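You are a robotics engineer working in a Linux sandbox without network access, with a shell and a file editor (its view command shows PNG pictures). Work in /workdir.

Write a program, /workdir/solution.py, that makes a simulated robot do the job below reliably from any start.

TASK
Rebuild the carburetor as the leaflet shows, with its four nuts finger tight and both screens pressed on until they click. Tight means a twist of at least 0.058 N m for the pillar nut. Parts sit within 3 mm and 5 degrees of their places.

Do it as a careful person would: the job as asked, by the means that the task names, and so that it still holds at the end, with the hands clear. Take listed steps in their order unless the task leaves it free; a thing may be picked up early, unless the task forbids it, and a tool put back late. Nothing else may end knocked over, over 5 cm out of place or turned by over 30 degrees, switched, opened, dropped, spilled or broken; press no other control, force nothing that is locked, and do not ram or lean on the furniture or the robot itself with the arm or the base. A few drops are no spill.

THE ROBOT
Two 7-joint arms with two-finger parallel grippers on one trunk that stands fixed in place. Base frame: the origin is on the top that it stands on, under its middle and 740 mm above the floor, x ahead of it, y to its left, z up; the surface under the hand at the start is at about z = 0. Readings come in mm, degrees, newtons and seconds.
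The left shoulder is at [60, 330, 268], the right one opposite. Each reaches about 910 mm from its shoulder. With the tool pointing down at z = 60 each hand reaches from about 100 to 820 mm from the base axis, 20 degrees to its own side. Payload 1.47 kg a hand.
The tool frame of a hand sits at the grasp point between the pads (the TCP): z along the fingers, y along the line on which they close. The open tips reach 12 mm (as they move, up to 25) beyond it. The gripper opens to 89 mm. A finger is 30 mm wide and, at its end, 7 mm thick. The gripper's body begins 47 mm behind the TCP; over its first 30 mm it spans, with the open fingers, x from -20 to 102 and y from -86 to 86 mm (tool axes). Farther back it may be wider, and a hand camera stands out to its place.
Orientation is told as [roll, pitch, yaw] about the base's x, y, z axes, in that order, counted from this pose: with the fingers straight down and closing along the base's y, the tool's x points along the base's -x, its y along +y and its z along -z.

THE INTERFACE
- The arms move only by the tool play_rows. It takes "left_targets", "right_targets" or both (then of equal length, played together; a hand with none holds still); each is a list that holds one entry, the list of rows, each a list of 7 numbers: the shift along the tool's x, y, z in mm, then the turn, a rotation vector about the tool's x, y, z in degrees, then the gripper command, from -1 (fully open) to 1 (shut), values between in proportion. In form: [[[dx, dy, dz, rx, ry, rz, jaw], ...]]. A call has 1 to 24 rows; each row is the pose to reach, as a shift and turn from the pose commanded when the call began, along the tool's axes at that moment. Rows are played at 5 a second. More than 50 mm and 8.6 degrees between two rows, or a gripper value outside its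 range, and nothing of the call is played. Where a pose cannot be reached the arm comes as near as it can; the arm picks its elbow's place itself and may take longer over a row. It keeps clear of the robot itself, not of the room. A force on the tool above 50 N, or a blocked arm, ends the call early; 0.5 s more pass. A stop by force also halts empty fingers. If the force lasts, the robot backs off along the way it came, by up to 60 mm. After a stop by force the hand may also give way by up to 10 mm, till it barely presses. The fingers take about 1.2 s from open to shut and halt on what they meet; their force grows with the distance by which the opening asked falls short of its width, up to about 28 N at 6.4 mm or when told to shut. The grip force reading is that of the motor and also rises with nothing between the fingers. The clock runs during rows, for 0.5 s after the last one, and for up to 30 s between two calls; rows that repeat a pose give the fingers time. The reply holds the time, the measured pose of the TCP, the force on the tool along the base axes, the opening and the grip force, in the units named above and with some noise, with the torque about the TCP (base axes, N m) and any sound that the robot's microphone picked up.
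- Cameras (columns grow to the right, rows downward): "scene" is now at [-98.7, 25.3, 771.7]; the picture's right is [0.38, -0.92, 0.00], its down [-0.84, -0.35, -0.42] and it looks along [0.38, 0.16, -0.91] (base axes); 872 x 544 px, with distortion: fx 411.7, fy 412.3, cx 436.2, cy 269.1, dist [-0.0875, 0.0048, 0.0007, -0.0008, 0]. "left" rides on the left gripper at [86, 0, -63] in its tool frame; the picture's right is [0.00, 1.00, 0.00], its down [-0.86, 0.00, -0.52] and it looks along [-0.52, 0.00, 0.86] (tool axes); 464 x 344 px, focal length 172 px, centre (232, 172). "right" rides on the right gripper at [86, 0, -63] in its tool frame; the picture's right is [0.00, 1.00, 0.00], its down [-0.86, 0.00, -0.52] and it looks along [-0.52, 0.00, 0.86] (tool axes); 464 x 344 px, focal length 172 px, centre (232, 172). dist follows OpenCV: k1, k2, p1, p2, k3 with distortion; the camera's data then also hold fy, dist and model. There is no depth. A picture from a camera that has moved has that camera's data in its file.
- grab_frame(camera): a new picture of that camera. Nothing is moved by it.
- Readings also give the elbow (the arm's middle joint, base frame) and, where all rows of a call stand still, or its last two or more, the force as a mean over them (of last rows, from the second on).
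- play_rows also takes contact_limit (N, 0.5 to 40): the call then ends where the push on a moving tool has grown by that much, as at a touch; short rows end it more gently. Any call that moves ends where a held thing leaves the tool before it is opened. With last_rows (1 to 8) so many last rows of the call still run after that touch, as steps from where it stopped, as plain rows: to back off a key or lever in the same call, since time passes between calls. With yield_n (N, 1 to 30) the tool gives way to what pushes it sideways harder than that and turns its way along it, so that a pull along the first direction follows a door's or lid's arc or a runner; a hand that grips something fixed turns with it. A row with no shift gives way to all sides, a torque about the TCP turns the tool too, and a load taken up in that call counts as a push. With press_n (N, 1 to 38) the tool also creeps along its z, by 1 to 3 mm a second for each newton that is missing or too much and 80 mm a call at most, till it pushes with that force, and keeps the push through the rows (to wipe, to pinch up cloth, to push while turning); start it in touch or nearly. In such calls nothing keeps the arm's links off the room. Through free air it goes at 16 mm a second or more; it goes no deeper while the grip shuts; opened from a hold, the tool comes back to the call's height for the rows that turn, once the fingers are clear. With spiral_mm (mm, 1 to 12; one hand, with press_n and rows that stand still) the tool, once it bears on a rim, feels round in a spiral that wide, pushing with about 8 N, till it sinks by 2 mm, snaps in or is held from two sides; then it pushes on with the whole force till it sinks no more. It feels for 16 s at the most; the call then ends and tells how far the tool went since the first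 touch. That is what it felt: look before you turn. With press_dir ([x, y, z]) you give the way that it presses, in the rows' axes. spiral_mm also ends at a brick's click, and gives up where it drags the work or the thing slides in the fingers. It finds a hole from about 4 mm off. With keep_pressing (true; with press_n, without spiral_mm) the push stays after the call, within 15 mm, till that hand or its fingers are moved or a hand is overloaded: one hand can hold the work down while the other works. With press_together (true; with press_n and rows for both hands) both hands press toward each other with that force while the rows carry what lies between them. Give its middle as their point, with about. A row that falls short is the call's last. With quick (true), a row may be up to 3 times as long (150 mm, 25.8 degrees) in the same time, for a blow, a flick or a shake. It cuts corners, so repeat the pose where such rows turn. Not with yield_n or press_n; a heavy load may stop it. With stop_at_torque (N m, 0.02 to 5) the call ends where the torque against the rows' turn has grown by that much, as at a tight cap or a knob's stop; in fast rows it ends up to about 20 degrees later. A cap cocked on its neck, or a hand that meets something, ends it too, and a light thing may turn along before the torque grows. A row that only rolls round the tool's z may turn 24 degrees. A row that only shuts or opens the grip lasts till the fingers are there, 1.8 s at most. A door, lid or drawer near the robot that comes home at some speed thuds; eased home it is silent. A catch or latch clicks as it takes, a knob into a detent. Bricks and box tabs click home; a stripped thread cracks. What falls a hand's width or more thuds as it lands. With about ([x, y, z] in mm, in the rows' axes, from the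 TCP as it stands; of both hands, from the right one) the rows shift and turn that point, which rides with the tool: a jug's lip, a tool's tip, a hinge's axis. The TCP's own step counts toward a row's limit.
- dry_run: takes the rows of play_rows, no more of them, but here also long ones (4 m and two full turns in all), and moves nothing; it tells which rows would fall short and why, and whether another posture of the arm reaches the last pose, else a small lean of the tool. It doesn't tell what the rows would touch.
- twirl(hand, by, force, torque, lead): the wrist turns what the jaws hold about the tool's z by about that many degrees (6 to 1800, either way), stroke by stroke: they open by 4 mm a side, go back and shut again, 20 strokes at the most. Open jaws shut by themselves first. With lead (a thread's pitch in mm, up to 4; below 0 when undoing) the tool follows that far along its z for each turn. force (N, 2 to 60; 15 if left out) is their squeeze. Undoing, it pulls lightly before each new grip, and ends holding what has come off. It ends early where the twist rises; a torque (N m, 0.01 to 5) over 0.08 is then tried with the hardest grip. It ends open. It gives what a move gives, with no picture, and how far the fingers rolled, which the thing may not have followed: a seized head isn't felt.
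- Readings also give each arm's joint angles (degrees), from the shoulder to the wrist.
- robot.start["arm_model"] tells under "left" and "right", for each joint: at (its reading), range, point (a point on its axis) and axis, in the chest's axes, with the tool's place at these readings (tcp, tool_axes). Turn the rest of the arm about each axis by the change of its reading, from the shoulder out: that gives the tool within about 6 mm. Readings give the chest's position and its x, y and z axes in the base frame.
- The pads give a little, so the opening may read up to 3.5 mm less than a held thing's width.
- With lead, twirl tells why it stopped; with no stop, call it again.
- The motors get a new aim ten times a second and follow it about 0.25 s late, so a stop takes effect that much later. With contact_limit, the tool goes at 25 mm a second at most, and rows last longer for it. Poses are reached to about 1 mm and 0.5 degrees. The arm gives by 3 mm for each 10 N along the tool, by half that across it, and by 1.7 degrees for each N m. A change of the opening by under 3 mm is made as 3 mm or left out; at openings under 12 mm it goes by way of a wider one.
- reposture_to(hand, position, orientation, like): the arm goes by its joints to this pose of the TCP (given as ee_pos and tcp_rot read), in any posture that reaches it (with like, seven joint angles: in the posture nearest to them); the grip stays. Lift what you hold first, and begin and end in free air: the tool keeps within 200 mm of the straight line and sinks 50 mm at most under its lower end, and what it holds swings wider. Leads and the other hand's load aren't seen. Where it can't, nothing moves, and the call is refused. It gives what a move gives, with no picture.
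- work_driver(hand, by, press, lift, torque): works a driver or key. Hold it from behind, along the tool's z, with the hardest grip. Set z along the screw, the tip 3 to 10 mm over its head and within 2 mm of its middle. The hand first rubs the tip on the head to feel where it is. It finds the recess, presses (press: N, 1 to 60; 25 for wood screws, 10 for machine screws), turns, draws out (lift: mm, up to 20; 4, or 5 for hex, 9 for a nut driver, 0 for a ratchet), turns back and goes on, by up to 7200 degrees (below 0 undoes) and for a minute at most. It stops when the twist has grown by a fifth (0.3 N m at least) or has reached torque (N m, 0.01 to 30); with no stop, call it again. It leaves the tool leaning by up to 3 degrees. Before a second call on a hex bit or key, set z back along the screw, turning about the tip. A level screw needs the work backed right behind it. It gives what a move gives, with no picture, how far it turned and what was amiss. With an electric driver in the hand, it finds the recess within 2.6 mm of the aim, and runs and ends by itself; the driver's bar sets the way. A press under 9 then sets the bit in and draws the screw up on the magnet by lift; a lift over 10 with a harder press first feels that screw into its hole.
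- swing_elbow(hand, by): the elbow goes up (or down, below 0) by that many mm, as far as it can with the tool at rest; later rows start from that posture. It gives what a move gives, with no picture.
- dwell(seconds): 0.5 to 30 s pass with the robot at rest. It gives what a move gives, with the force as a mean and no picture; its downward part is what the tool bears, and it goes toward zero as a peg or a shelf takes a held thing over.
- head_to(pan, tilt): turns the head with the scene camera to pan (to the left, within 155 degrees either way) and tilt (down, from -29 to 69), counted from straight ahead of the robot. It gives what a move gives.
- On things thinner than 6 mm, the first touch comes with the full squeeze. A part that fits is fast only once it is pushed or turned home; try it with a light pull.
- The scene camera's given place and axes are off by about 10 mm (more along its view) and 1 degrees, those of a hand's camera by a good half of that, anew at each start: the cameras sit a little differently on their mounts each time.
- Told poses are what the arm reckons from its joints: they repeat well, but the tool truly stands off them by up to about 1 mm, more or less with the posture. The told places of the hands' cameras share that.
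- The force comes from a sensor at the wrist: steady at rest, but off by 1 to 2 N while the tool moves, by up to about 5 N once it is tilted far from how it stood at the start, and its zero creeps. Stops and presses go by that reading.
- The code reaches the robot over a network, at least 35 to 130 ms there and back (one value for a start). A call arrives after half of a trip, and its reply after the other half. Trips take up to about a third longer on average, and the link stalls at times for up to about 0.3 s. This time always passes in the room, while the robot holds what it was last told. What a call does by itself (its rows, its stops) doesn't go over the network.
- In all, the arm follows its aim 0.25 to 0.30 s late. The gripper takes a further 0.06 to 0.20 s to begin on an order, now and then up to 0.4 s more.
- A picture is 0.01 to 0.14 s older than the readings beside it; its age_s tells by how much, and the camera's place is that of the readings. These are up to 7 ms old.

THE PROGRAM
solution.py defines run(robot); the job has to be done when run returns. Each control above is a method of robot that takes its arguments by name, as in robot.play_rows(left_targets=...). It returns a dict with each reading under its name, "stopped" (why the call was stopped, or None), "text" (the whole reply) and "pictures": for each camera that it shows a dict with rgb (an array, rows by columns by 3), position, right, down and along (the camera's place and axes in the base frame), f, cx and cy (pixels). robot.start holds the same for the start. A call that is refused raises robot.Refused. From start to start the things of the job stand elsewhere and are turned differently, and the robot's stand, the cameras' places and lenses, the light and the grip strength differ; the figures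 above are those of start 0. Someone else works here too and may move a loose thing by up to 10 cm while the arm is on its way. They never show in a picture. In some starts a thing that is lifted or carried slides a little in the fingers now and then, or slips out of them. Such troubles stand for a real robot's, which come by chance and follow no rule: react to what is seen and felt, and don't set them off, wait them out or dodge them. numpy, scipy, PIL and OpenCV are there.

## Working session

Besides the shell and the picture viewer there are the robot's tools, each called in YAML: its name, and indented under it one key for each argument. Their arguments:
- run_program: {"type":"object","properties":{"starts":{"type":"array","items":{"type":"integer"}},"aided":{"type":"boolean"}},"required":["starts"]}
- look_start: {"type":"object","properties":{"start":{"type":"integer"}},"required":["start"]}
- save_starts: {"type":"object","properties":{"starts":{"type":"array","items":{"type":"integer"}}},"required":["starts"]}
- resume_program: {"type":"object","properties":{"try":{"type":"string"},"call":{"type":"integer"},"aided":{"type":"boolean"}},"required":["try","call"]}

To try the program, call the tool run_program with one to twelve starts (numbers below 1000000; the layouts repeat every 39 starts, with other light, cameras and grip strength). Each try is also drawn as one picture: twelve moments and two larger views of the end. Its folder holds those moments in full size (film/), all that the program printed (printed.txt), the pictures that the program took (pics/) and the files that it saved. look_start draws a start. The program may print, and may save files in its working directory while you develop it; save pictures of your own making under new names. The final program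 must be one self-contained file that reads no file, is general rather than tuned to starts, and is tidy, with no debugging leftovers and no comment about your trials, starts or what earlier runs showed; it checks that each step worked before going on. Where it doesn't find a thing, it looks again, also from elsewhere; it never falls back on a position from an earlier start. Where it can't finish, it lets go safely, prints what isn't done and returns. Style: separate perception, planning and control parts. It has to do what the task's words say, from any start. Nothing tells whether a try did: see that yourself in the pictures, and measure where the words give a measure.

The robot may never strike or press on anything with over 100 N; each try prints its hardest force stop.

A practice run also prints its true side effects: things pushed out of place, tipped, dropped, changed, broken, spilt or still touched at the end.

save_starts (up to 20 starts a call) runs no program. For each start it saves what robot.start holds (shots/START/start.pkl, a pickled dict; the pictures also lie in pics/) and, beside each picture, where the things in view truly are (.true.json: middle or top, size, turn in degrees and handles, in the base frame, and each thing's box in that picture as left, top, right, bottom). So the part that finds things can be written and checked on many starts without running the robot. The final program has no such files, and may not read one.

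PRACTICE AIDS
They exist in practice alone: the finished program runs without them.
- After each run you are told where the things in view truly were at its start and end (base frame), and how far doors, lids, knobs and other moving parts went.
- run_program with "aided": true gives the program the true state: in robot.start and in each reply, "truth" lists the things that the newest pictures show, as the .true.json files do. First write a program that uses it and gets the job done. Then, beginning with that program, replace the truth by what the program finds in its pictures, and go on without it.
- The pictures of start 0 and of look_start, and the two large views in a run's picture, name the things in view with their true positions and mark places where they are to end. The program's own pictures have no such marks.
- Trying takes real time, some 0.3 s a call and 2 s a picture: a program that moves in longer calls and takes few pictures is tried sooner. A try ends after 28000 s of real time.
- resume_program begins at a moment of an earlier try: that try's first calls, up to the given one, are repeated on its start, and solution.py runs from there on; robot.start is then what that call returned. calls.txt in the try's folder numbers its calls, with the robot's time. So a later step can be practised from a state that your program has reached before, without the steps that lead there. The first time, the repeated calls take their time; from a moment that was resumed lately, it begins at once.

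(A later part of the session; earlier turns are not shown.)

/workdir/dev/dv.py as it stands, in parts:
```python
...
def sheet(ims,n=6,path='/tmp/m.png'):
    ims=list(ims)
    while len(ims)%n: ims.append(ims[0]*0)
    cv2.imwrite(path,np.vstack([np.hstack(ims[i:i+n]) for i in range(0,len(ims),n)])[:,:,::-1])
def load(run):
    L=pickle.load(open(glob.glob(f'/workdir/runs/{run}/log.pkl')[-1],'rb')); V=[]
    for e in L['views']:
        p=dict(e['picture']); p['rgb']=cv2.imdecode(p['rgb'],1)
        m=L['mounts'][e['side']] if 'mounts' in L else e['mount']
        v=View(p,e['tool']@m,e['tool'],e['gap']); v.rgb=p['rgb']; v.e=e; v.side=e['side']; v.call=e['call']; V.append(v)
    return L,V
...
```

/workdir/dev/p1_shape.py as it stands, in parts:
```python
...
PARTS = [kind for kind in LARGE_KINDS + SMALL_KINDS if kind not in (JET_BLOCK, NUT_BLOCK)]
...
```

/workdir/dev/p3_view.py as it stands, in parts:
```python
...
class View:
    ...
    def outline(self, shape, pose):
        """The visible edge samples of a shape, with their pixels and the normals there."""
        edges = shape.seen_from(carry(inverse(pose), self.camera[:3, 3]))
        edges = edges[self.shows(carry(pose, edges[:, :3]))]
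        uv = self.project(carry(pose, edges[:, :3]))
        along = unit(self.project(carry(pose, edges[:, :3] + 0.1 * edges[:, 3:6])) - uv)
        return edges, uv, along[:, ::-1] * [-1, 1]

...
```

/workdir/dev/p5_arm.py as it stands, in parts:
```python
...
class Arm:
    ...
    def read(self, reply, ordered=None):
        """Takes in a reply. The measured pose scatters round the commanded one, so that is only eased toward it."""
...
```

```bash
cd /workdir/dev; sed -n 1,300p p3_view.py
```

```text
# ======================================================================================
# Perception
# ======================================================================================

class View:
    """One picture with the pose of its camera, and of the hand that carries it."""

    def __init__(self, picture, camera, tool=None, gap=0.0):
        self.camera, self.tool, self.gap = camera, tool, gap
        self.focal = np.array([picture["f"], picture.get("fy", picture["f"])])
        self.centre = np.array([picture["cx"], picture["cy"]]) - 0.5
        self.lens = np.array([[self.focal[0], 0, self.centre[0]], [0, self.focal[1], self.centre[1]], [0, 0, 1]])
        rgb = np.ascontiguousarray(picture["rgb"])
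        if "dist" in picture:
            rgb = cv2.undistort(rgb, self.lens, np.asarray(picture["dist"], float))
        self.size = np.array(rgb.shape[1::-1])
        self.tone = cv2.GaussianBlur(np.log(rgb.astype(np.float32) + TONE_FLOOR), (0, 0), 0.6)
        self.grain = edge_field(self.tone)
        self.screens = []
        if tool is not None:
            self.screens = [(inverse(tool), box) for box in finger_boxes(gap)]

    @cached_property
    def softened(self):
        """The same view without its finest detail, such as the coils of a spring."""
        view = copy(self)
        view.tone = cv2.GaussianBlur(self.tone, (0, 0), 1.1)
        view.grain = edge_field(view.tone)
        return view

    def pixels(self, in_camera):
        return in_camera[..., :2] / np.maximum(in_camera[..., 2:], 1.0) * self.focal + self.centre

    def project(self, points):
        return self.pixels(carry(inverse(self.camera), points))

    def shows(self, points, border=4):
        """Which points lie in the picture with nothing known in front of them."""
        uv = self.project(points)
        good = ((uv > border) & (uv < self.size - 1 - border)).all(-1)
        for to_box, box in self.screens:
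            good &= ~box.blocks(carry(to_box, self.camera[:3, 3]), carry(to_box, points))
        return good

    def detail(self, points):
        """The pixels a square mm with which level ground at some points shows; 0 where it is hidden or far aside."""
        local, height = carry(inverse(self.camera), points), self.camera[2, 3] - points[..., 2]
        steep = height > 0.55 * np.linalg.norm(local, axis=-1)
        return self.shows(points, 8) * steep * self.focal[0] ** 2 * height / np.maximum(local[..., 2], 10) ** 3

    def outline(self, shape, pose):
        """The visible edge samples of a shape, with their pixels and the normals there."""
        edges = shape.seen_from(carry(inverse(pose), self.camera[:3, 3]))
        edges = edges[self.shows(carry(pose, edges[:, :3]))]
        uv = self.project(carry(pose, edges[:, :3]))
        along = unit(self.project(carry(pose, edges[:, :3] + 0.1 * edges[:, 3:6])) - uv)
        return edges, uv, along[:, ::-1] * [-1, 1]

    def match(self, shape, pose, reach):
        """For each visible edge sample, the picture's best edge within reach pixels across it."""
        edges, uv, normal = self.outline(shape, pose)
        if not len(edges):
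            return np.zeros((0, 3)), np.zeros((0, 2)), np.zeros((0, 2)), np.zeros(0)
        offsets = np.arange(-reach - 0.5, reach + 0.51, 0.25)
        across = uv[:, None] + normal[:, None] * offsets[:, None]
        beside = normal[:, None, ::-1] * [1, -1]
        tone = (self.softened if shape.fuzzy else self).tone
        profile = sum(sample(tone, across + k * beside, cv2.INTER_CUBIC) for k in (-0.8, 0, 0.8)) / 3
        step, offsets = profile[:, 4:] - profile[:, :-4], offsets[2:-2]
        strength = np.sqrt((step ** 2).mean(-1))
        strength[step.mean(-1) * edges[:, 6:] < 0] = 0
        peak = np.zeros_like(strength, bool)
        peak[:, 1:-1] = (strength[:, 1:-1] >= strength[:, :-2]) & (strength[:, 1:-1] > strength[:, 2:])
        best = (peak * strength * np.exp(-(offsets / reach) ** 2)).argmax(1)
        rows = np.flatnonzero(peak[np.arange(len(best)), best])
        left, middle, right = (strength[rows, best[rows] + k] for k in (-1, 0, 1))
        offset = offsets[best[rows]] + 0.125 * (left - right) / (left - 2 * middle + right)
        weight = middle ** 2 / (middle ** 2 + (2 * FAINT_EDGE) ** 2)
        return edges[rows, :3], uv[rows] + normal[rows] * offset[:, None], normal[rows], weight


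TONE_FLOOR = 30.0
FAINT_EDGE = 0.025


def sample(image, uv, how=cv2.INTER_LINEAR):
    """The image's values at a two-dimensional table of pixels."""
    return cv2.remap(image, uv.astype(np.float32), None, how, borderMode=cv2.BORDER_REPLICATE)


def edge_field(tone, faint=FAINT_EDGE):
    """Each pixel's edge direction as a doubled angle, of length near 1 on a clear edge."""
    gx, gy = (cv2.Sobel(tone, cv2.CV_32F, *order, scale=1 / 8) for order in ((1, 0), (0, 1)))
    xx, yy, xy = (gx * gx).mean(-1), (gy * gy).mean(-1), (gx * gy).mean(-1)
    return np.dstack([xx - yy, 2 * xy]) / (xx + yy + faint ** 2)[..., None]


def doubled(normal):
    return np.stack([normal[..., 0] ** 2 - normal[..., 1] ** 2, 2 * normal[..., 0] * normal[..., 1]], -1)


def support(views, shape, pose, shifts=np.zeros((1, 3))):
    """How well the pictures' edges bear out a shape, up to 1, for each of some shifts of its pose."""
    total, count = np.zeros(len(shifts)), 0
    for view in views:
        edges, _, normal = view.outline(shape, pose)
        if len(edges):
            uv = view.project(carry(pose, edges[:, :3]) + shifts[:, None])
            total += (sample((view.softened if shape.fuzzy else view).grain, uv) * doubled(normal)).sum((1, 2))
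            count += len(edges)
    return total / max(count, 0.25 * len(shape.edges) * len(views), 1)


def align(views, shape, placed, spread, reaches, found=None):
    """Fits unknowns with the given spreads to the edges; placed(x, view) gives the poses of camera and shape.

    found may tell for each view where the shape shows in it to begin with.
    """
    spread = np.asarray(spread, float)
    x, free = np.zeros(len(spread)), np.flatnonzero(spread)

    def misses(x):
        parts = []
        for view, (points, uv, normal, _) in zip(views, matches):
            camera, pose = placed(x, view)
            parts.append(((view.pixels(carry(inverse(camera) @ pose, points)) - uv) * normal).sum(1))
        return np.concatenate(parts)

    for reach in reaches:
        found = found or [view.camera @ inverse(placed(x, view)[0]) @ placed(x, view)[1] for view in views]
        matches, found = [view.match(shape, pose, reach) for view, pose in zip(views, found)], None
        weight, miss = np.concatenate([m[3] for m in matches]), misses(x)
        slope = np.stack([(misses(x + 0.01 * np.eye(len(x))[k]) - miss) / 0.01 for k in free], 1)
        step = np.zeros(len(free))
        for _ in range(6 * bool(len(miss))):
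            scale = max(0.45, reach / 4, np.median(np.abs(miss + slope @ step)))
            w = weight / (scale ** 2 + (miss + slope @ step) ** 2) / 4
            normal_matrix = slope.T @ (slope * w[:, None]) + np.diag(spread[free] ** -2.0)
            step = -np.linalg.solve(normal_matrix, slope.T @ (w * miss) + x[free] / spread[free] ** 2)
        x[free] += step
    return x


def refine(views, shape, pose, spread, reaches=(3, 2, 1.5, 1.5)):
    """The pose near the given one that fits the pictures best."""
    return nudged(pose, align(views, shape, lambda x, view: (view.camera, nudged(pose, x)), spread, reaches))


def search(views, shape, pose, reach, pitch=1.0, yaws=(0,)):
    """The best supported pose within a level reach of the given one, and its support."""
    steps = np.arange(-round(reach / pitch), round(reach / pitch) + 1) * pitch
    shifts = np.stack(np.meshgrid(steps, steps, [0.0]), -1).reshape(-1, 3)
    pivot = shift(*carry(pose, shape.bounds.middle))
    turned = [pivot @ turn(z=yaw) @ inverse(pivot) @ pose for yaw in yaws]
    scores = np.array([support(views, shape, trial, shifts) for trial in turned])
    i, j = np.unravel_index(scores.argmax(), scores.shape)
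    return shift(*shifts[j]) @ turned[i], scores[i, j]


class Chart:
    """A grid on a level plane, onto which pictures are laid."""

    def __init__(self, low, high, pitch, size=None):
        self.low, self.pitch = np.array(low, float), pitch
        self.size = size or tuple(5 * int(n / 5 + 1) for n in (np.array(high) - self.low) / pitch)

    def points(self, z=0.0):
        x, y = np.meshgrid(*(self.low[k] + self.pitch * np.arange(self.size[k]) for k in (0, 1)))
        return np.stack([x, y, np.full_like(x, z)], -1)

    def lay(self, view, image, z):
        """An image of that view as it falls on the plane at height z."""
        plane = np.array([[self.pitch, 0, self.low[0]], [0, self.pitch, self.low[1]], [0, 0, z], [0, 0, 1]])
        return cv2.warpPerspective(image, view.lens @ (inverse(view.camera) @ plane)[:3], self.size,
                                   flags=cv2.INTER_LINEAR | cv2.WARP_INVERSE_MAP, borderMode=cv2.BORDER_REPLICATE)

    def response(self, grain, edges, yaw=0.0):
        """The support of level edges, turned by yaw, for their origin at each grid point."""
        spin = turn(z=yaw)
        cells = np.round(carry(spin, edges[:, :3])[:, :2] / self.pitch).astype(int)
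        half = np.abs(cells).max()
        kernel = np.zeros((2 * half + 1, 2 * half + 1, 2), np.float32)
        np.add.at(kernel, (cells[:, 1] + half, cells[:, 0] + half), -doubled(carry(spin, edges[:, 3:6])) / len(edges))
        return sum(cv2.filter2D(grain[..., k], -1, kernel[..., k], borderType=cv2.BORDER_CONSTANT) for k in (0, 1))

    def peaks(self, score, count, spacing):
        """The highest separate maxima, as level places with their cells."""
        score, found = score.copy(), []
        for _ in range(count):
            row, column = np.unravel_index(score.argmax(), score.shape)
            found.append((self.low + self.pitch * np.array([column, row]), (row, column)))
            cv2.circle(score, (int(column), int(row)), round(spacing / self.pitch), -9.0, -1)
        return found


def spot_body(view):
    """The body's most likely pose in one picture, and its support."""
    chart = Chart((50, -500), (750, 900), 2.0)
    grain = edge_field(cv2.GaussianBlur(chart.lay(view, view.tone, DECK), (0, 0), 0.8), 0.04)
    grain *= view.shows(chart.points(DECK))[..., None]
    yaws = np.arange(-45, 46, 3)
    scores = np.array([chart.response(grain, BODY.edges, yaw) for yaw in yaws])
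    (at, cell), = chart.peaks(scores.max(0), 1, 20)
    pose = shift(*at, DECK) @ turn(z=yaws[scores[:, cell[0], cell[1]].argmax()])
    pose = refine([view], BODY, pose, (8, 8, 10, 0, 0, 3), (5, 4, 3, 2, 1.5))
    seen = len(view.outline(BODY, pose)[0]) / len(BODY.edges)
    return pose, support([view], BODY, pose)[0] * min(1.0, seen / 0.7)


def calibrate(views, body):
    """The place of a hand's camera in the tool frame, the body's pose, and how well the two fit the views."""
    def placed(x, view):
        return view.tool @ mount(x), nudged(body, [x[6], x[7], 0, 0, 0, x[8]])

    def mount(x):
        return shift(*x[:3]) @ CAMERA_MOUNT @ turn(*x[3:6])

    found = []
    for view in views:
        starts = [search([view], BODY, raised(body, up), 27, 1.5, (-2, 0, 2)) for up in (-10, 0, 10)]
        found.append(refine([view], BODY, max(starts, key=lambda start: start[1])[0], (4, 4, 8, 1, 1, 2), (4, 3, 2)))
    x = align(views, BODY, placed, (8, 8, 8, 1, 1, 1, 15, 15, 3), (2, 3, 2, 1.5, 1.5), found)
    for view in views:
        view.camera = view.tool @ mount(x)
    body = placed(x, views[0])[1]
    return mount(x), body, support(views, BODY, body)[0]


def best_views(views, point, count=5):
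    detail = np.array([view.detail(np.array([point], float))[0] for view in views])
    return [views[k] for k in np.argsort(-detail)[:count] if detail[k] > 0.2 * detail.max()]


class Overlay:
    """Many views laid over each other on a level plane: what lies at its height adds up, the rest is blurred."""

    def __init__(self, views, chart):
        self.chart, self.patches = chart, []
        self.weight, coarse = np.full(chart.size[::-1], 0.05, np.float32), chart.points(22)[2::5, 2::5]
        for view in views:
            detail = cv2.erode(np.minimum(view.detail(coarse), 1).astype(np.float32), np.ones((3, 3)))
            x, y, width, height = cv2.boundingRect((detail > 0.12).astype(np.uint8))
            if width:
                patch = Chart(chart.low + 5 * chart.pitch * np.array([x, y]), None, chart.pitch, (5 * width, 5 * height))
                weight = np.kron(detail[y:y + height, x:x + width], np.ones((5, 5), np.float32))
                cells = np.s_[5 * y:5 * (y + height), 5 * x:5 * (x + width)]
                self.patches.append((view, patch, cells, weight))
                self.weight[cells] += weight

    def mean(self, z, measure=lambda grain: grain):
        total = np.zeros((*self.weight.shape, 2), np.float32)
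        for view, patch, cells, weight in self.patches:
            total[cells] += measure(edge_field(patch.lay(view, view.tone, z))) * weight[..., None]
        return total / self.weight[..., None]

    def outlines(self, edges, level, yaws, allowed, count):
        """The level poses at which some edges at that height show best."""
        grain = self.mean(level)
        score, turned = np.full(allowed.shape, -1, np.float32), np.zeros(allowed.shape)
        for yaw in yaws:
            response = np.where(allowed, self.chart.response(grain, edges, yaw), -1)
            score, turned = np.maximum(score, response), np.where(response > score, yaw, turned)
        return [shift(*at) @ turn(z=turned[cell]) for at, cell in self.chart.peaks(score, count, 20) if allowed[cell]]

    def standing(self, kind, allowed, count):
        """The poses at which a kind of thing most likely stands."""
        edges = kind.shape.edges[(np.abs(kind.shape.edges[:, 2] - kind.level) < 2) & (kind.shape.edges[:, 5] == 0)]
        reach = np.linalg.norm(edges[:, :2], axis=1).max()
        yaws = np.arange(0, kind.period, 220 / reach) if kind.period and kind.shape.radius > 30 else (0,)
        return self.outlines(edges, kind.level, yaws, allowed, count)

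    def lying(self, shape, rest, allowed, count):
        """The poses at which a shape most likely lies in that resting pose."""
        edges = shape.seen_from(carry(inverse(rest), 500 * UP))
        points, tangents = carry(rest, edges[:, :3]), edges[:, 3:6] @ rest[:3, :3].T
        edges = np.c_[points, unit(tangents * [1, 1, 0])][np.abs(tangents[:, 2]) < 0.6]
        crossed = np.c_[edges[:, :3], np.cross(UP, edges[:, 3:])]
        step = np.r_[shape.lengthwise(rest), 0, 0, 0]
        edges = np.vstack([edges, crossed[::2] + step, crossed[1::2] - step])
        return [pose @ rest for pose in self.outlines(edges, np.median(edges[:, 2]), range(0, 360, 10), allowed, count)]

    def clutter(self, allowed, count, z=22.0):
        """The places, with a measure, where edges run in all directions as they do round a small thing."""
        def crossing(grain):
            size = 4.5 / self.chart.pitch
            strength = cv2.GaussianBlur(np.linalg.norm(grain, axis=-1), (0, 0), size)
            spare = strength - np.linalg.norm(cv2.GaussianBlur(grain, (0, 0), size), axis=-1)
            return np.sqrt(np.maximum(spare, 0))[..., None]

        score = self.mean(z, crossing)[..., 0] ** 2
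        score *= allowed & (score >= cv2.dilate(score, np.ones((5, 5))))
        return [(at, score[cell]) for at, cell in self.chart.peaks(score, count, 14) if score[cell] > 0]


def colour(views, points):
    """The median brightness, warmth (red over blue) and redness (red over green) at some points."""
    tones = np.vstack([sample(view.tone, view.project(points)[None])[0] - view.white for view in views])
    return np.median(np.c_[tones.mean(1), tones[:, 0] - tones[:, 2], tones[:, 0] - tones[:, 1]], axis=0)
```

```bash
cd /workdir/dev; sed -n 300,530p p3_view.py; cat p0_head.py | sed -n 1,130p
```

```text
def examine(views, shape, pose, reach, yaws):
    """The pose near the given one at which a shape fits the views best, and its support."""
    if reach > 4:
        pose, _ = search(views, shape, pose, reach, 1.5, yaws[::2])
    pose, _ = search(views, shape, pose, 2, 1.0, yaws)
    pose = refine(views, shape, pose, (2, 2, 0.7, 0, 0, 4 * (len(yaws) > 1)), (2, 1.5))
    return pose, support(views, shape, pose)[0]


def trial_yaws(kind):
    """The turns worth trying on a thing's proposed pose."""
    if kind in (COVER, JET_BLOCK, NUT_BLOCK, FLOAT):
        return range(-6, 7, 2)
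    return range(0, kind.period or 1, 4 if kind is TRUMPET else 10)


def has_its_colour(views, kind, pose):
    return kind.colours is None or kind.colours.distance(colour(views, carry(pose, kind.shape.core))) <= 0


def covered(things, points, margin):
    """Which level places lie in or near some things."""
    hit = np.zeros(points.shape[:-1], bool)
    for thing in things:
        near = np.linalg.norm(points[..., :2] - thing.pose[:2, 3], axis=-1) < thing.shape.span + margin
        probes = points[near] * [1, 1, 0] + [0, 0, 5 if thing.upright else thing.middle[2]]
        hit[near] |= (thing.distance(probes) < margin) | (np.linalg.norm(probes - thing.pose[:3, 3], axis=-1) < 18 * (
            thing.kind in LARGE_KINDS))
    return hit


def in_rack(views, known):
    """The emulsion tubes, beside the known ones, that the views show in the holes of their block."""
    fits = []
    for hole in (thing.pose @ shift(*at, RACK_FLOOR) for thing in known if thing.kind is JET_BLOCK for at in RACK_HOLES):
        close = best_views(views, carry(hole, (0, 0, 30)), 6)
        if close and all(apart(hole, thing.pose) > 8 for thing in known):
            fits.append((*examine(close, EMULSION.shape, hole, 2, (0,))[::-1], EMULSION))
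    return choose(fits, 0.2, 14)


def take_stock(views, low, high, is_bench):
    """The things that the views clearly show to stand on the bench between two corners."""
    found, overlay = [], Overlay(views, Chart(low, high, 2.0))
    points = overlay.chart.points()
    free = is_bench(points)
    for kind in LARGE_KINDS:
        fits = []
        for pose in overlay.standing(kind, free, kind.count + 2):
            close = best_views(views, carry(pose, (0, 0, kind.level)), 6)
            if close:
                fits.append((*examine(close, kind.shape, pose, 5, trial_yaws(kind))[::-1], kind))
        chosen = choose(fits, 0.55 if kind in PARTS else 0.45, 30)
        free &= ~covered(chosen, points, 8)
        found += chosen

    found += in_rack(views, found)
    kinds = [kind for kind in SMALL_KINDS if sum(thing.kind is kind for thing in found) < kind.count]
    overlay = Overlay(views, Chart(low, high, 1.25))
    points = overlay.chart.points()
    free = is_bench(points) & ~covered(found, points, 4)
    spots = [pose[:2, 3] for kind in kinds[::-1] for pose in overlay.standing(kind, free, kind.count + 2)]
    spots += [at for at, _ in overlay.clutter(free, 4 + sum(kind.count for kind in kinds))]
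    fits, tried = [], []
    for at in spots:
        close = best_views(views, (*at, 25), 6)
        if close and all(np.linalg.norm(at - other) > 3 for other in tried):
            tried.append(at)
            for kind in kinds:
                pose, score = examine(close, kind.shape, shift(*at), 6, trial_yaws(kind))
                if has_its_colour(close, kind, pose):
                    fits.append((score, pose, kind))
    return found + choose(fits, 0.4, 14)


def choose(fits, least, spacing):
    """The best supported fits that lie apart, as things, and of each kind no more than there are."""
    chosen, taken = [], []
    for score, pose, kind in sorted(fits, key=lambda fit: -fit[0]):
        if score > least and all(apart(pose, other) > spacing for other in taken):
            taken.append(pose)
            if sum(thing.kind is kind for thing in chosen) < kind.count:
                chosen.append(Thing(kind.shape, pose, kind))
    return chosen


def own_support(views, shape, pose):
    """A shape's support, less what it owes to lines that run on past both its ends."""
    here, *beyond = support(views, shape, pose, np.outer((0, 1, -1), shape.lengthwise(pose)))
    return here - max(0.0, min(beyond))


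def has_room(shape, pose, known):
    """Whether a shape can be at a pose without lying inside some known things."""
    core = carry(pose, shape.core)
    return all((thing.distance(core) < -2).mean() < 0.05 for thing in known)


def suspects(views, low, high, is_bench, kind, known):
    """Places between two corners where a part of a kind may stand or lie, best first."""
    overlay = Overlay(views, Chart(low, high, 1.25 if kind in SMALL_KINDS else 2.0))
    points = overlay.chart.points()
    free = is_bench(points) & ~covered(known, points, 2)
    trials = [(kind.shape, pose, trial_yaws(kind)) for pose in overlay.standing(kind, free, 5)]
    for fall in kind.falls:
        shape = kind.shape.fallen
        trials += [(shape, pose, range(-12, 13, 4)) for pose in overlay.lying(shape, shape.resting(*fall), free, 8)]
    fits = []
    for shape, pose, yaws in trials:
        close = best_views(views, carry(pose, shape.bounds.middle), 6)
        if close:
            pose, _ = examine(close, shape, pose, 5, yaws)
            if has_its_colour(close, kind, pose) and has_room(shape, pose, known):
                fits.append((own_support(close, shape, pose), carry(pose, shape.bounds.middle)[:2]))
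    places = []
    for score, at in sorted(fits, key=lambda fit: -fit[0]):
        if score > 0.2 and all(np.linalg.norm(at - other) > 12 for _, other in places):
            places.append((score, at))
    note("  suspects", kind.name, [(round(score, 2), at.round()) for score, at in places[:5]])
    return places


@dataclass
class Sighting:
    """What a close look at a level place showed."""
    at: np.ndarray
    score: float
    part: Thing

    @property
    def likely(self):
        return self.score > 0.3 and (self.score > 0.36 or self.part.kind in (JET, SPRING))

    @property
    def sure(self):
        """A nut takes more support, since any pair of straight edges looks like one that lies."""
        return self.score > 0.42 and (self.score > 0.52 or self.part.kind is not NUT)


def recognise(views, kind, at, known, is_bench):
    """The support of a part of a kind whose middle is near a level place, and the part as it most likely rests."""
    fits = []
    for fall in (None, *kind.falls):
        shape = kind.shape.fallen if fall else kind.shape
        rest = shape.resting(*fall) if fall else shift(*-shape.bounds.middle[:2])
        yaws = range(0, 360 if fall else kind.period or 1, 6)
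        pose, _ = search(views, shape, shift(*at) @ rest, 7.5, 1.5, yaws)
        pivot = shift(*carry(pose, shape.bounds.middle))
        for flip in (0, 180) if fall else (0,):
            turned = pivot @ turn(z=flip) @ inverse(pivot) @ pose
            fitted, _ = examine(views, shape, turned, 5, range(-6, 7, 2) if len(yaws) > 1 else (0,))
            part = Thing(shape, fitted, kind)
            if is_bench(part.middle) and has_its_colour(views, kind, fitted) and has_room(shape, fitted, known):
                fits.append((own_support(views, shape, fitted), part))
    note("  recognise", kind.name, at, len(views), [(round(s, 2), round(lean(t.pose))) for s, t in fits])
    return max(fits, key=lambda fit: fit[0], default=(0.0, None))


def shows_seated(view, kind, pose):
    """Whether a view from close above shows a part in its seat. The spring lies too deep to be seen."""
    top = carry(pose, [(x, y, kind.level) for x in (-2, 0, 2) for y in (-2, 0, 2)])
    if kind is CHOKE:
        far_wall = top[4] + kind.shape.radius * unit((top[4] - view.camera[:3, 3]) * [1, 1, 0])
        above, below = (colour([view], far_wall + np.outer(depths, UP))[0] for depths in ((4, 7, 10), (-3, -6, -9)))
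        return below < above - 0.22
    if kind in (EMULSION, JET):
        return colour([view], top)[0] > -0.95
    if kind is PLUNGER:
        return colour([view], top)[1] > 0.25
    fitted = refine([view], kind.shape, pose, (1, 1, 1.5, 0, 0, 2 * (kind.period > 60)))
    score = support([view], kind.shape, fitted)[0]
    note("  seated", fitted[:3, 3] - pose[:3, 3], wrap(heading(fitted) - heading(pose)), score)
    return kind in (SPRING, NUT) or score > {BOOSTER: 0.48, COVER: 0.5}.get(kind, 0.3)


def find_leaflet(views, body):
    """The pose of the leaflet that leans behind the body. Its paper gives back more blue than the wood round it."""
    foot, edges = body @ shift(240, 0, 5 - DECK), LEAFLET.edges
    close = {view for y in (-260, -130, 130, 260) for view in best_views(views, carry(foot, (0, y, 0)), 4)}
    shifts, inward = Chart((-36, -120), (30, 120), 3).points().reshape(-1, 3), 3 * np.cross((1, 0, 0), edges[:, 3:6])
    poses = [foot @ turn(z=yaw) @ LEAFLET_LEAN for yaw in np.arange(-6, 6.1, 1)]
    contrast = np.zeros((len(poses), len(shifts)))
    for pose, total in zip(poses, contrast):
        for view in close:
            inner, outer = (view.project(carry(pose, edges[:, :3] + way) + shifts[:, None]) for way in (inward, -inward))
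            step = sample(view.tone, inner)[..., 2] - sample(view.tone, outer)[..., 2]
            total += (np.clip(step, -0.3, 0.3) * ((inner > 0) & (inner < view.size)).all(-1)).sum(1)
    i, j = np.unravel_index(contrast.argmax(), contrast.shape)
    return refine(list(close), LEAFLET, shift(*shifts[j]) @ poses[i], (2, 2, 1, 0, 1, 1))


def locate(view, part, reach=6):
    """The pose near its known one at which a close view shows a part, or None."""
    leeway = 28 if part.kind is BOOSTER else 6 * bool(part.kind.period or not part.upright)
    yaws = range(-leeway, leeway + 1, 2)
    pose, _ = search([view], part.shape, part.pose, reach, 1.0, yaws)
    pose = refine([view], part.shape, pose, (2, 2, 0, 0, 0, 4 * (len(yaws) > 1)), (2, 1.5))
    pose = raised(pose, max(-pose[2, 3], 0) * part.upright)
    score = support([view], part.shape, pose)[0]
    note(" seen", pose[:3, 3] - part.pose[:3, 3], wrap(heading(pose) - heading(part.pose)), score)
    return pose if score > (0.22 if part.kind in SMALL_KINDS or not part.upright else 0.4) else None


def locate_in_hand(view, shape, held, turns):
    """The pose in the tool frame at which a view shows a held part, which may have slid down."""
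    def fit(start):
        def placed(x, view):
            return view.camera, view.tool @ shift(*x[:3]) @ start @ turn(z=x[3])

        pose = placed(align([view], shape, placed, (1, 0.6, 0.3, 2 * turns), (2, 1.5)), view)[1]
        return support([view], shape, pose)[0], inverse(view.tool) @ pose

    drops = -np.outer(np.arange(0, 10.1, 0.5), UP)
    drop = drops[support([view], shape, view.tool @ held, drops).argmax()]
    (score, pose), (slid_score, slid) = fit(held), fit(inverse(view.tool) @ shift(*drop) @ view.tool @ held)
    note("  in hand", score, drop[2], slid_score)
    return slid if slid_score > score + 0.17 else pose


def deck_white(views, body):
    """The tone of the body's bare top face, against which a camera's colours are told."""
    return np.median(np.vstack([sample(view.tone, view.project(carry(body, BARE_DECK))[None])[0] for view in views]), 0)


"""Rebuilds the carburetor: finds the body and its parts, then fits them in the leaflet's order.

Lengths are in mm and angles in degrees. A pose is a 4 x 4 matrix in the robot's base frame.
"""
from copy import copy
from dataclasses import dataclass, replace
from functools import cached_property, lru_cache

import cv2
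import numpy as np
from scipy.spatial.transform import Rotation

# ======================================================================================
# Geometry
# ======================================================================================

UP = np.array([0.0, 0.0, 1.0])


def unit(v):
    return v / np.maximum(np.linalg.norm(v, axis=-1, keepdims=True), 1e-12)


def wrap(angle, period=360):
    return (angle + period / 2) % period - period / 2


def pose_of(position=(0, 0, 0), axes=np.eye(3)):
    pose = np.eye(4)
    pose[:3, :3], pose[:3, 3] = axes, position
    return pose


def shift(x=0.0, y=0.0, z=0.0):
    return pose_of((x, y, z))


def turn(x=0.0, y=0.0, z=0.0):
    """The turn by a rotation vector."""
    return pose_of(axes=Rotation.from_rotvec([x, y, z], degrees=True).as_matrix())


def inverse(pose):
    return pose_of(-pose[:3, :3].T @ pose[:3, 3], pose[:3, :3].T)


def carry(pose, points):
    """Points given in a pose's frame, or in each of a stack of poses, told in the outer frame."""
    moved = np.asarray(points, float) @ np.swapaxes(pose[..., :3, :3], -1, -2)
    return moved + (pose[:3, 3] if pose.ndim == 2 else pose[:, None, :3, 3])


def nudged(pose, step):
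    """The pose shifted by step[:3] and turned about its own origin by step[3:], in the outer axes."""
    return pose_of(pose[:3, 3] + step[:3], turn(*step[3:6])[:3, :3] @ pose[:3, :3])


def raised(pose, by):
    return shift(z=by) @ pose


def between(a, b, share):
    """The pose that lies that share of the way from a to b."""
    return nudged(a, share * np.r_[b[:3, 3] - a[:3, 3], rotation_vector(b @ inverse(a))])


def rotation_vector(pose):
    return Rotation.from_matrix(pose[:3, :3]).as_rotvec(degrees=True)


def heading(pose):
    return np.degrees(np.arctan2(pose[1, 0], pose[0, 0]))


def lean(pose):
    """The angle between a pose's z and the vertical, either way up."""
    return np.degrees(np.arccos(min(1.0, abs(pose[2, 2]))))


def apart(a, b):
    """The level distance between two poses."""
    return float(np.linalg.norm(a[:2, 3] - b[:2, 3]))


class Box:
    """A solid between two corners."""

    def __init__(self, low, high):
        self.low, self.high = np.minimum(low, high), np.maximum(low, high)
        self.middle, self.half = (self.low + self.high) / 2, (self.high - self.low) / 2
        self.span = np.linalg.norm(np.abs(self.middle) + self.half)

    def skin(self, pitch):
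        """Points spread over the box's faces."""
        ticks = [np.linspace(-1, 1, max(2, int(np.ceil(2 * half / pitch)) + 1)) for half in self.half]
        grid = np.stack(np.meshgrid(*ticks), -1).reshape(-1, 3)
        return self.middle + self.half * grid[np.abs(grid).max(1) == 1]

    def distance(self, points):
        d = np.abs(points - self.middle) - self.half
        return np.linalg.norm(np.maximum(d, 0), axis=-1) + np.minimum(d.max(-1), 0)

    def blocks(self, eye, points):
        """Which points the box hides from the eye."""
        way = points - eye
        way = np.where(np.abs(way) < 1e-9, 1e-9, way)
        a, b = (self.low - eye) / way, (self.high - eye) / way
        enter, leave = np.minimum(a, b).max(-1), np.maximum(a, b).min(-1)
        return (enter < leave) & (enter < 1) & (leave > 0)


class Drum:
    """An upright cylinder, cone or tube."""

    def __init__(self, radius, foot, top, bore=0.0, top_radius=None, at=(0, 0)):
        self.radius, self.foot, self.top, self.bore, self.at = radius, foot, top, bore, np.array(at, float)
        self.top_radius = radius if top_radius is None else top_radius
        widest = max(radius, self.top_radius)
        self.low, self.high = np.r_[self.at - widest, foot], np.r_[self.at + widest, top]
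        self.span = np.hypot(np.hypot(*at) + widest, max(abs(foot), abs(top)))

    def distance(self, points):
        r, z = np.linalg.norm(points[..., :2] - self.at, axis=-1), points[..., 2]
        side = r - np.interp(z, (self.foot, self.top), (self.radius, self.top_radius))
        if self.bore:
            side = np.maximum(side, self.bore - r)
        end = np.maximum(self.foot - z, z - self.top)
        return np.hypot(np.maximum(side, 0), np.maximum(end, 0)) + np.minimum(np.maximum(side, end), 0)
```

```bash
cd /workdir/dev; cat > /tmp/a.py <<'E'
exec(open('dv.py').read())
L,V=load('033_start2')
ims=[]
for v in V:
    if v.call in (342,417,436,486) or 620<v.call<634:
        im=np.ascontiguousarray((255*(v.rgb/255.)**.75).astype(np.uint8))
        if 'held' in v.e:
            k={k.name:k for k in PARTS}[v.e['kind']]
            v.screens=v.screens
            for q in v.outline(k.shape,v.tool@v.e['held'])[1]: cv2.circle(im,tuple(q.round().astype(int)),1,(0,255,0),-1)
        cv2.putText(im,str(v.call),(2,13),0,.45,(255,255,0)); ims.append(im)
sheet(ims[:9],3)
E
python3 - < /tmp/a.py
```

```text
(no output)
```

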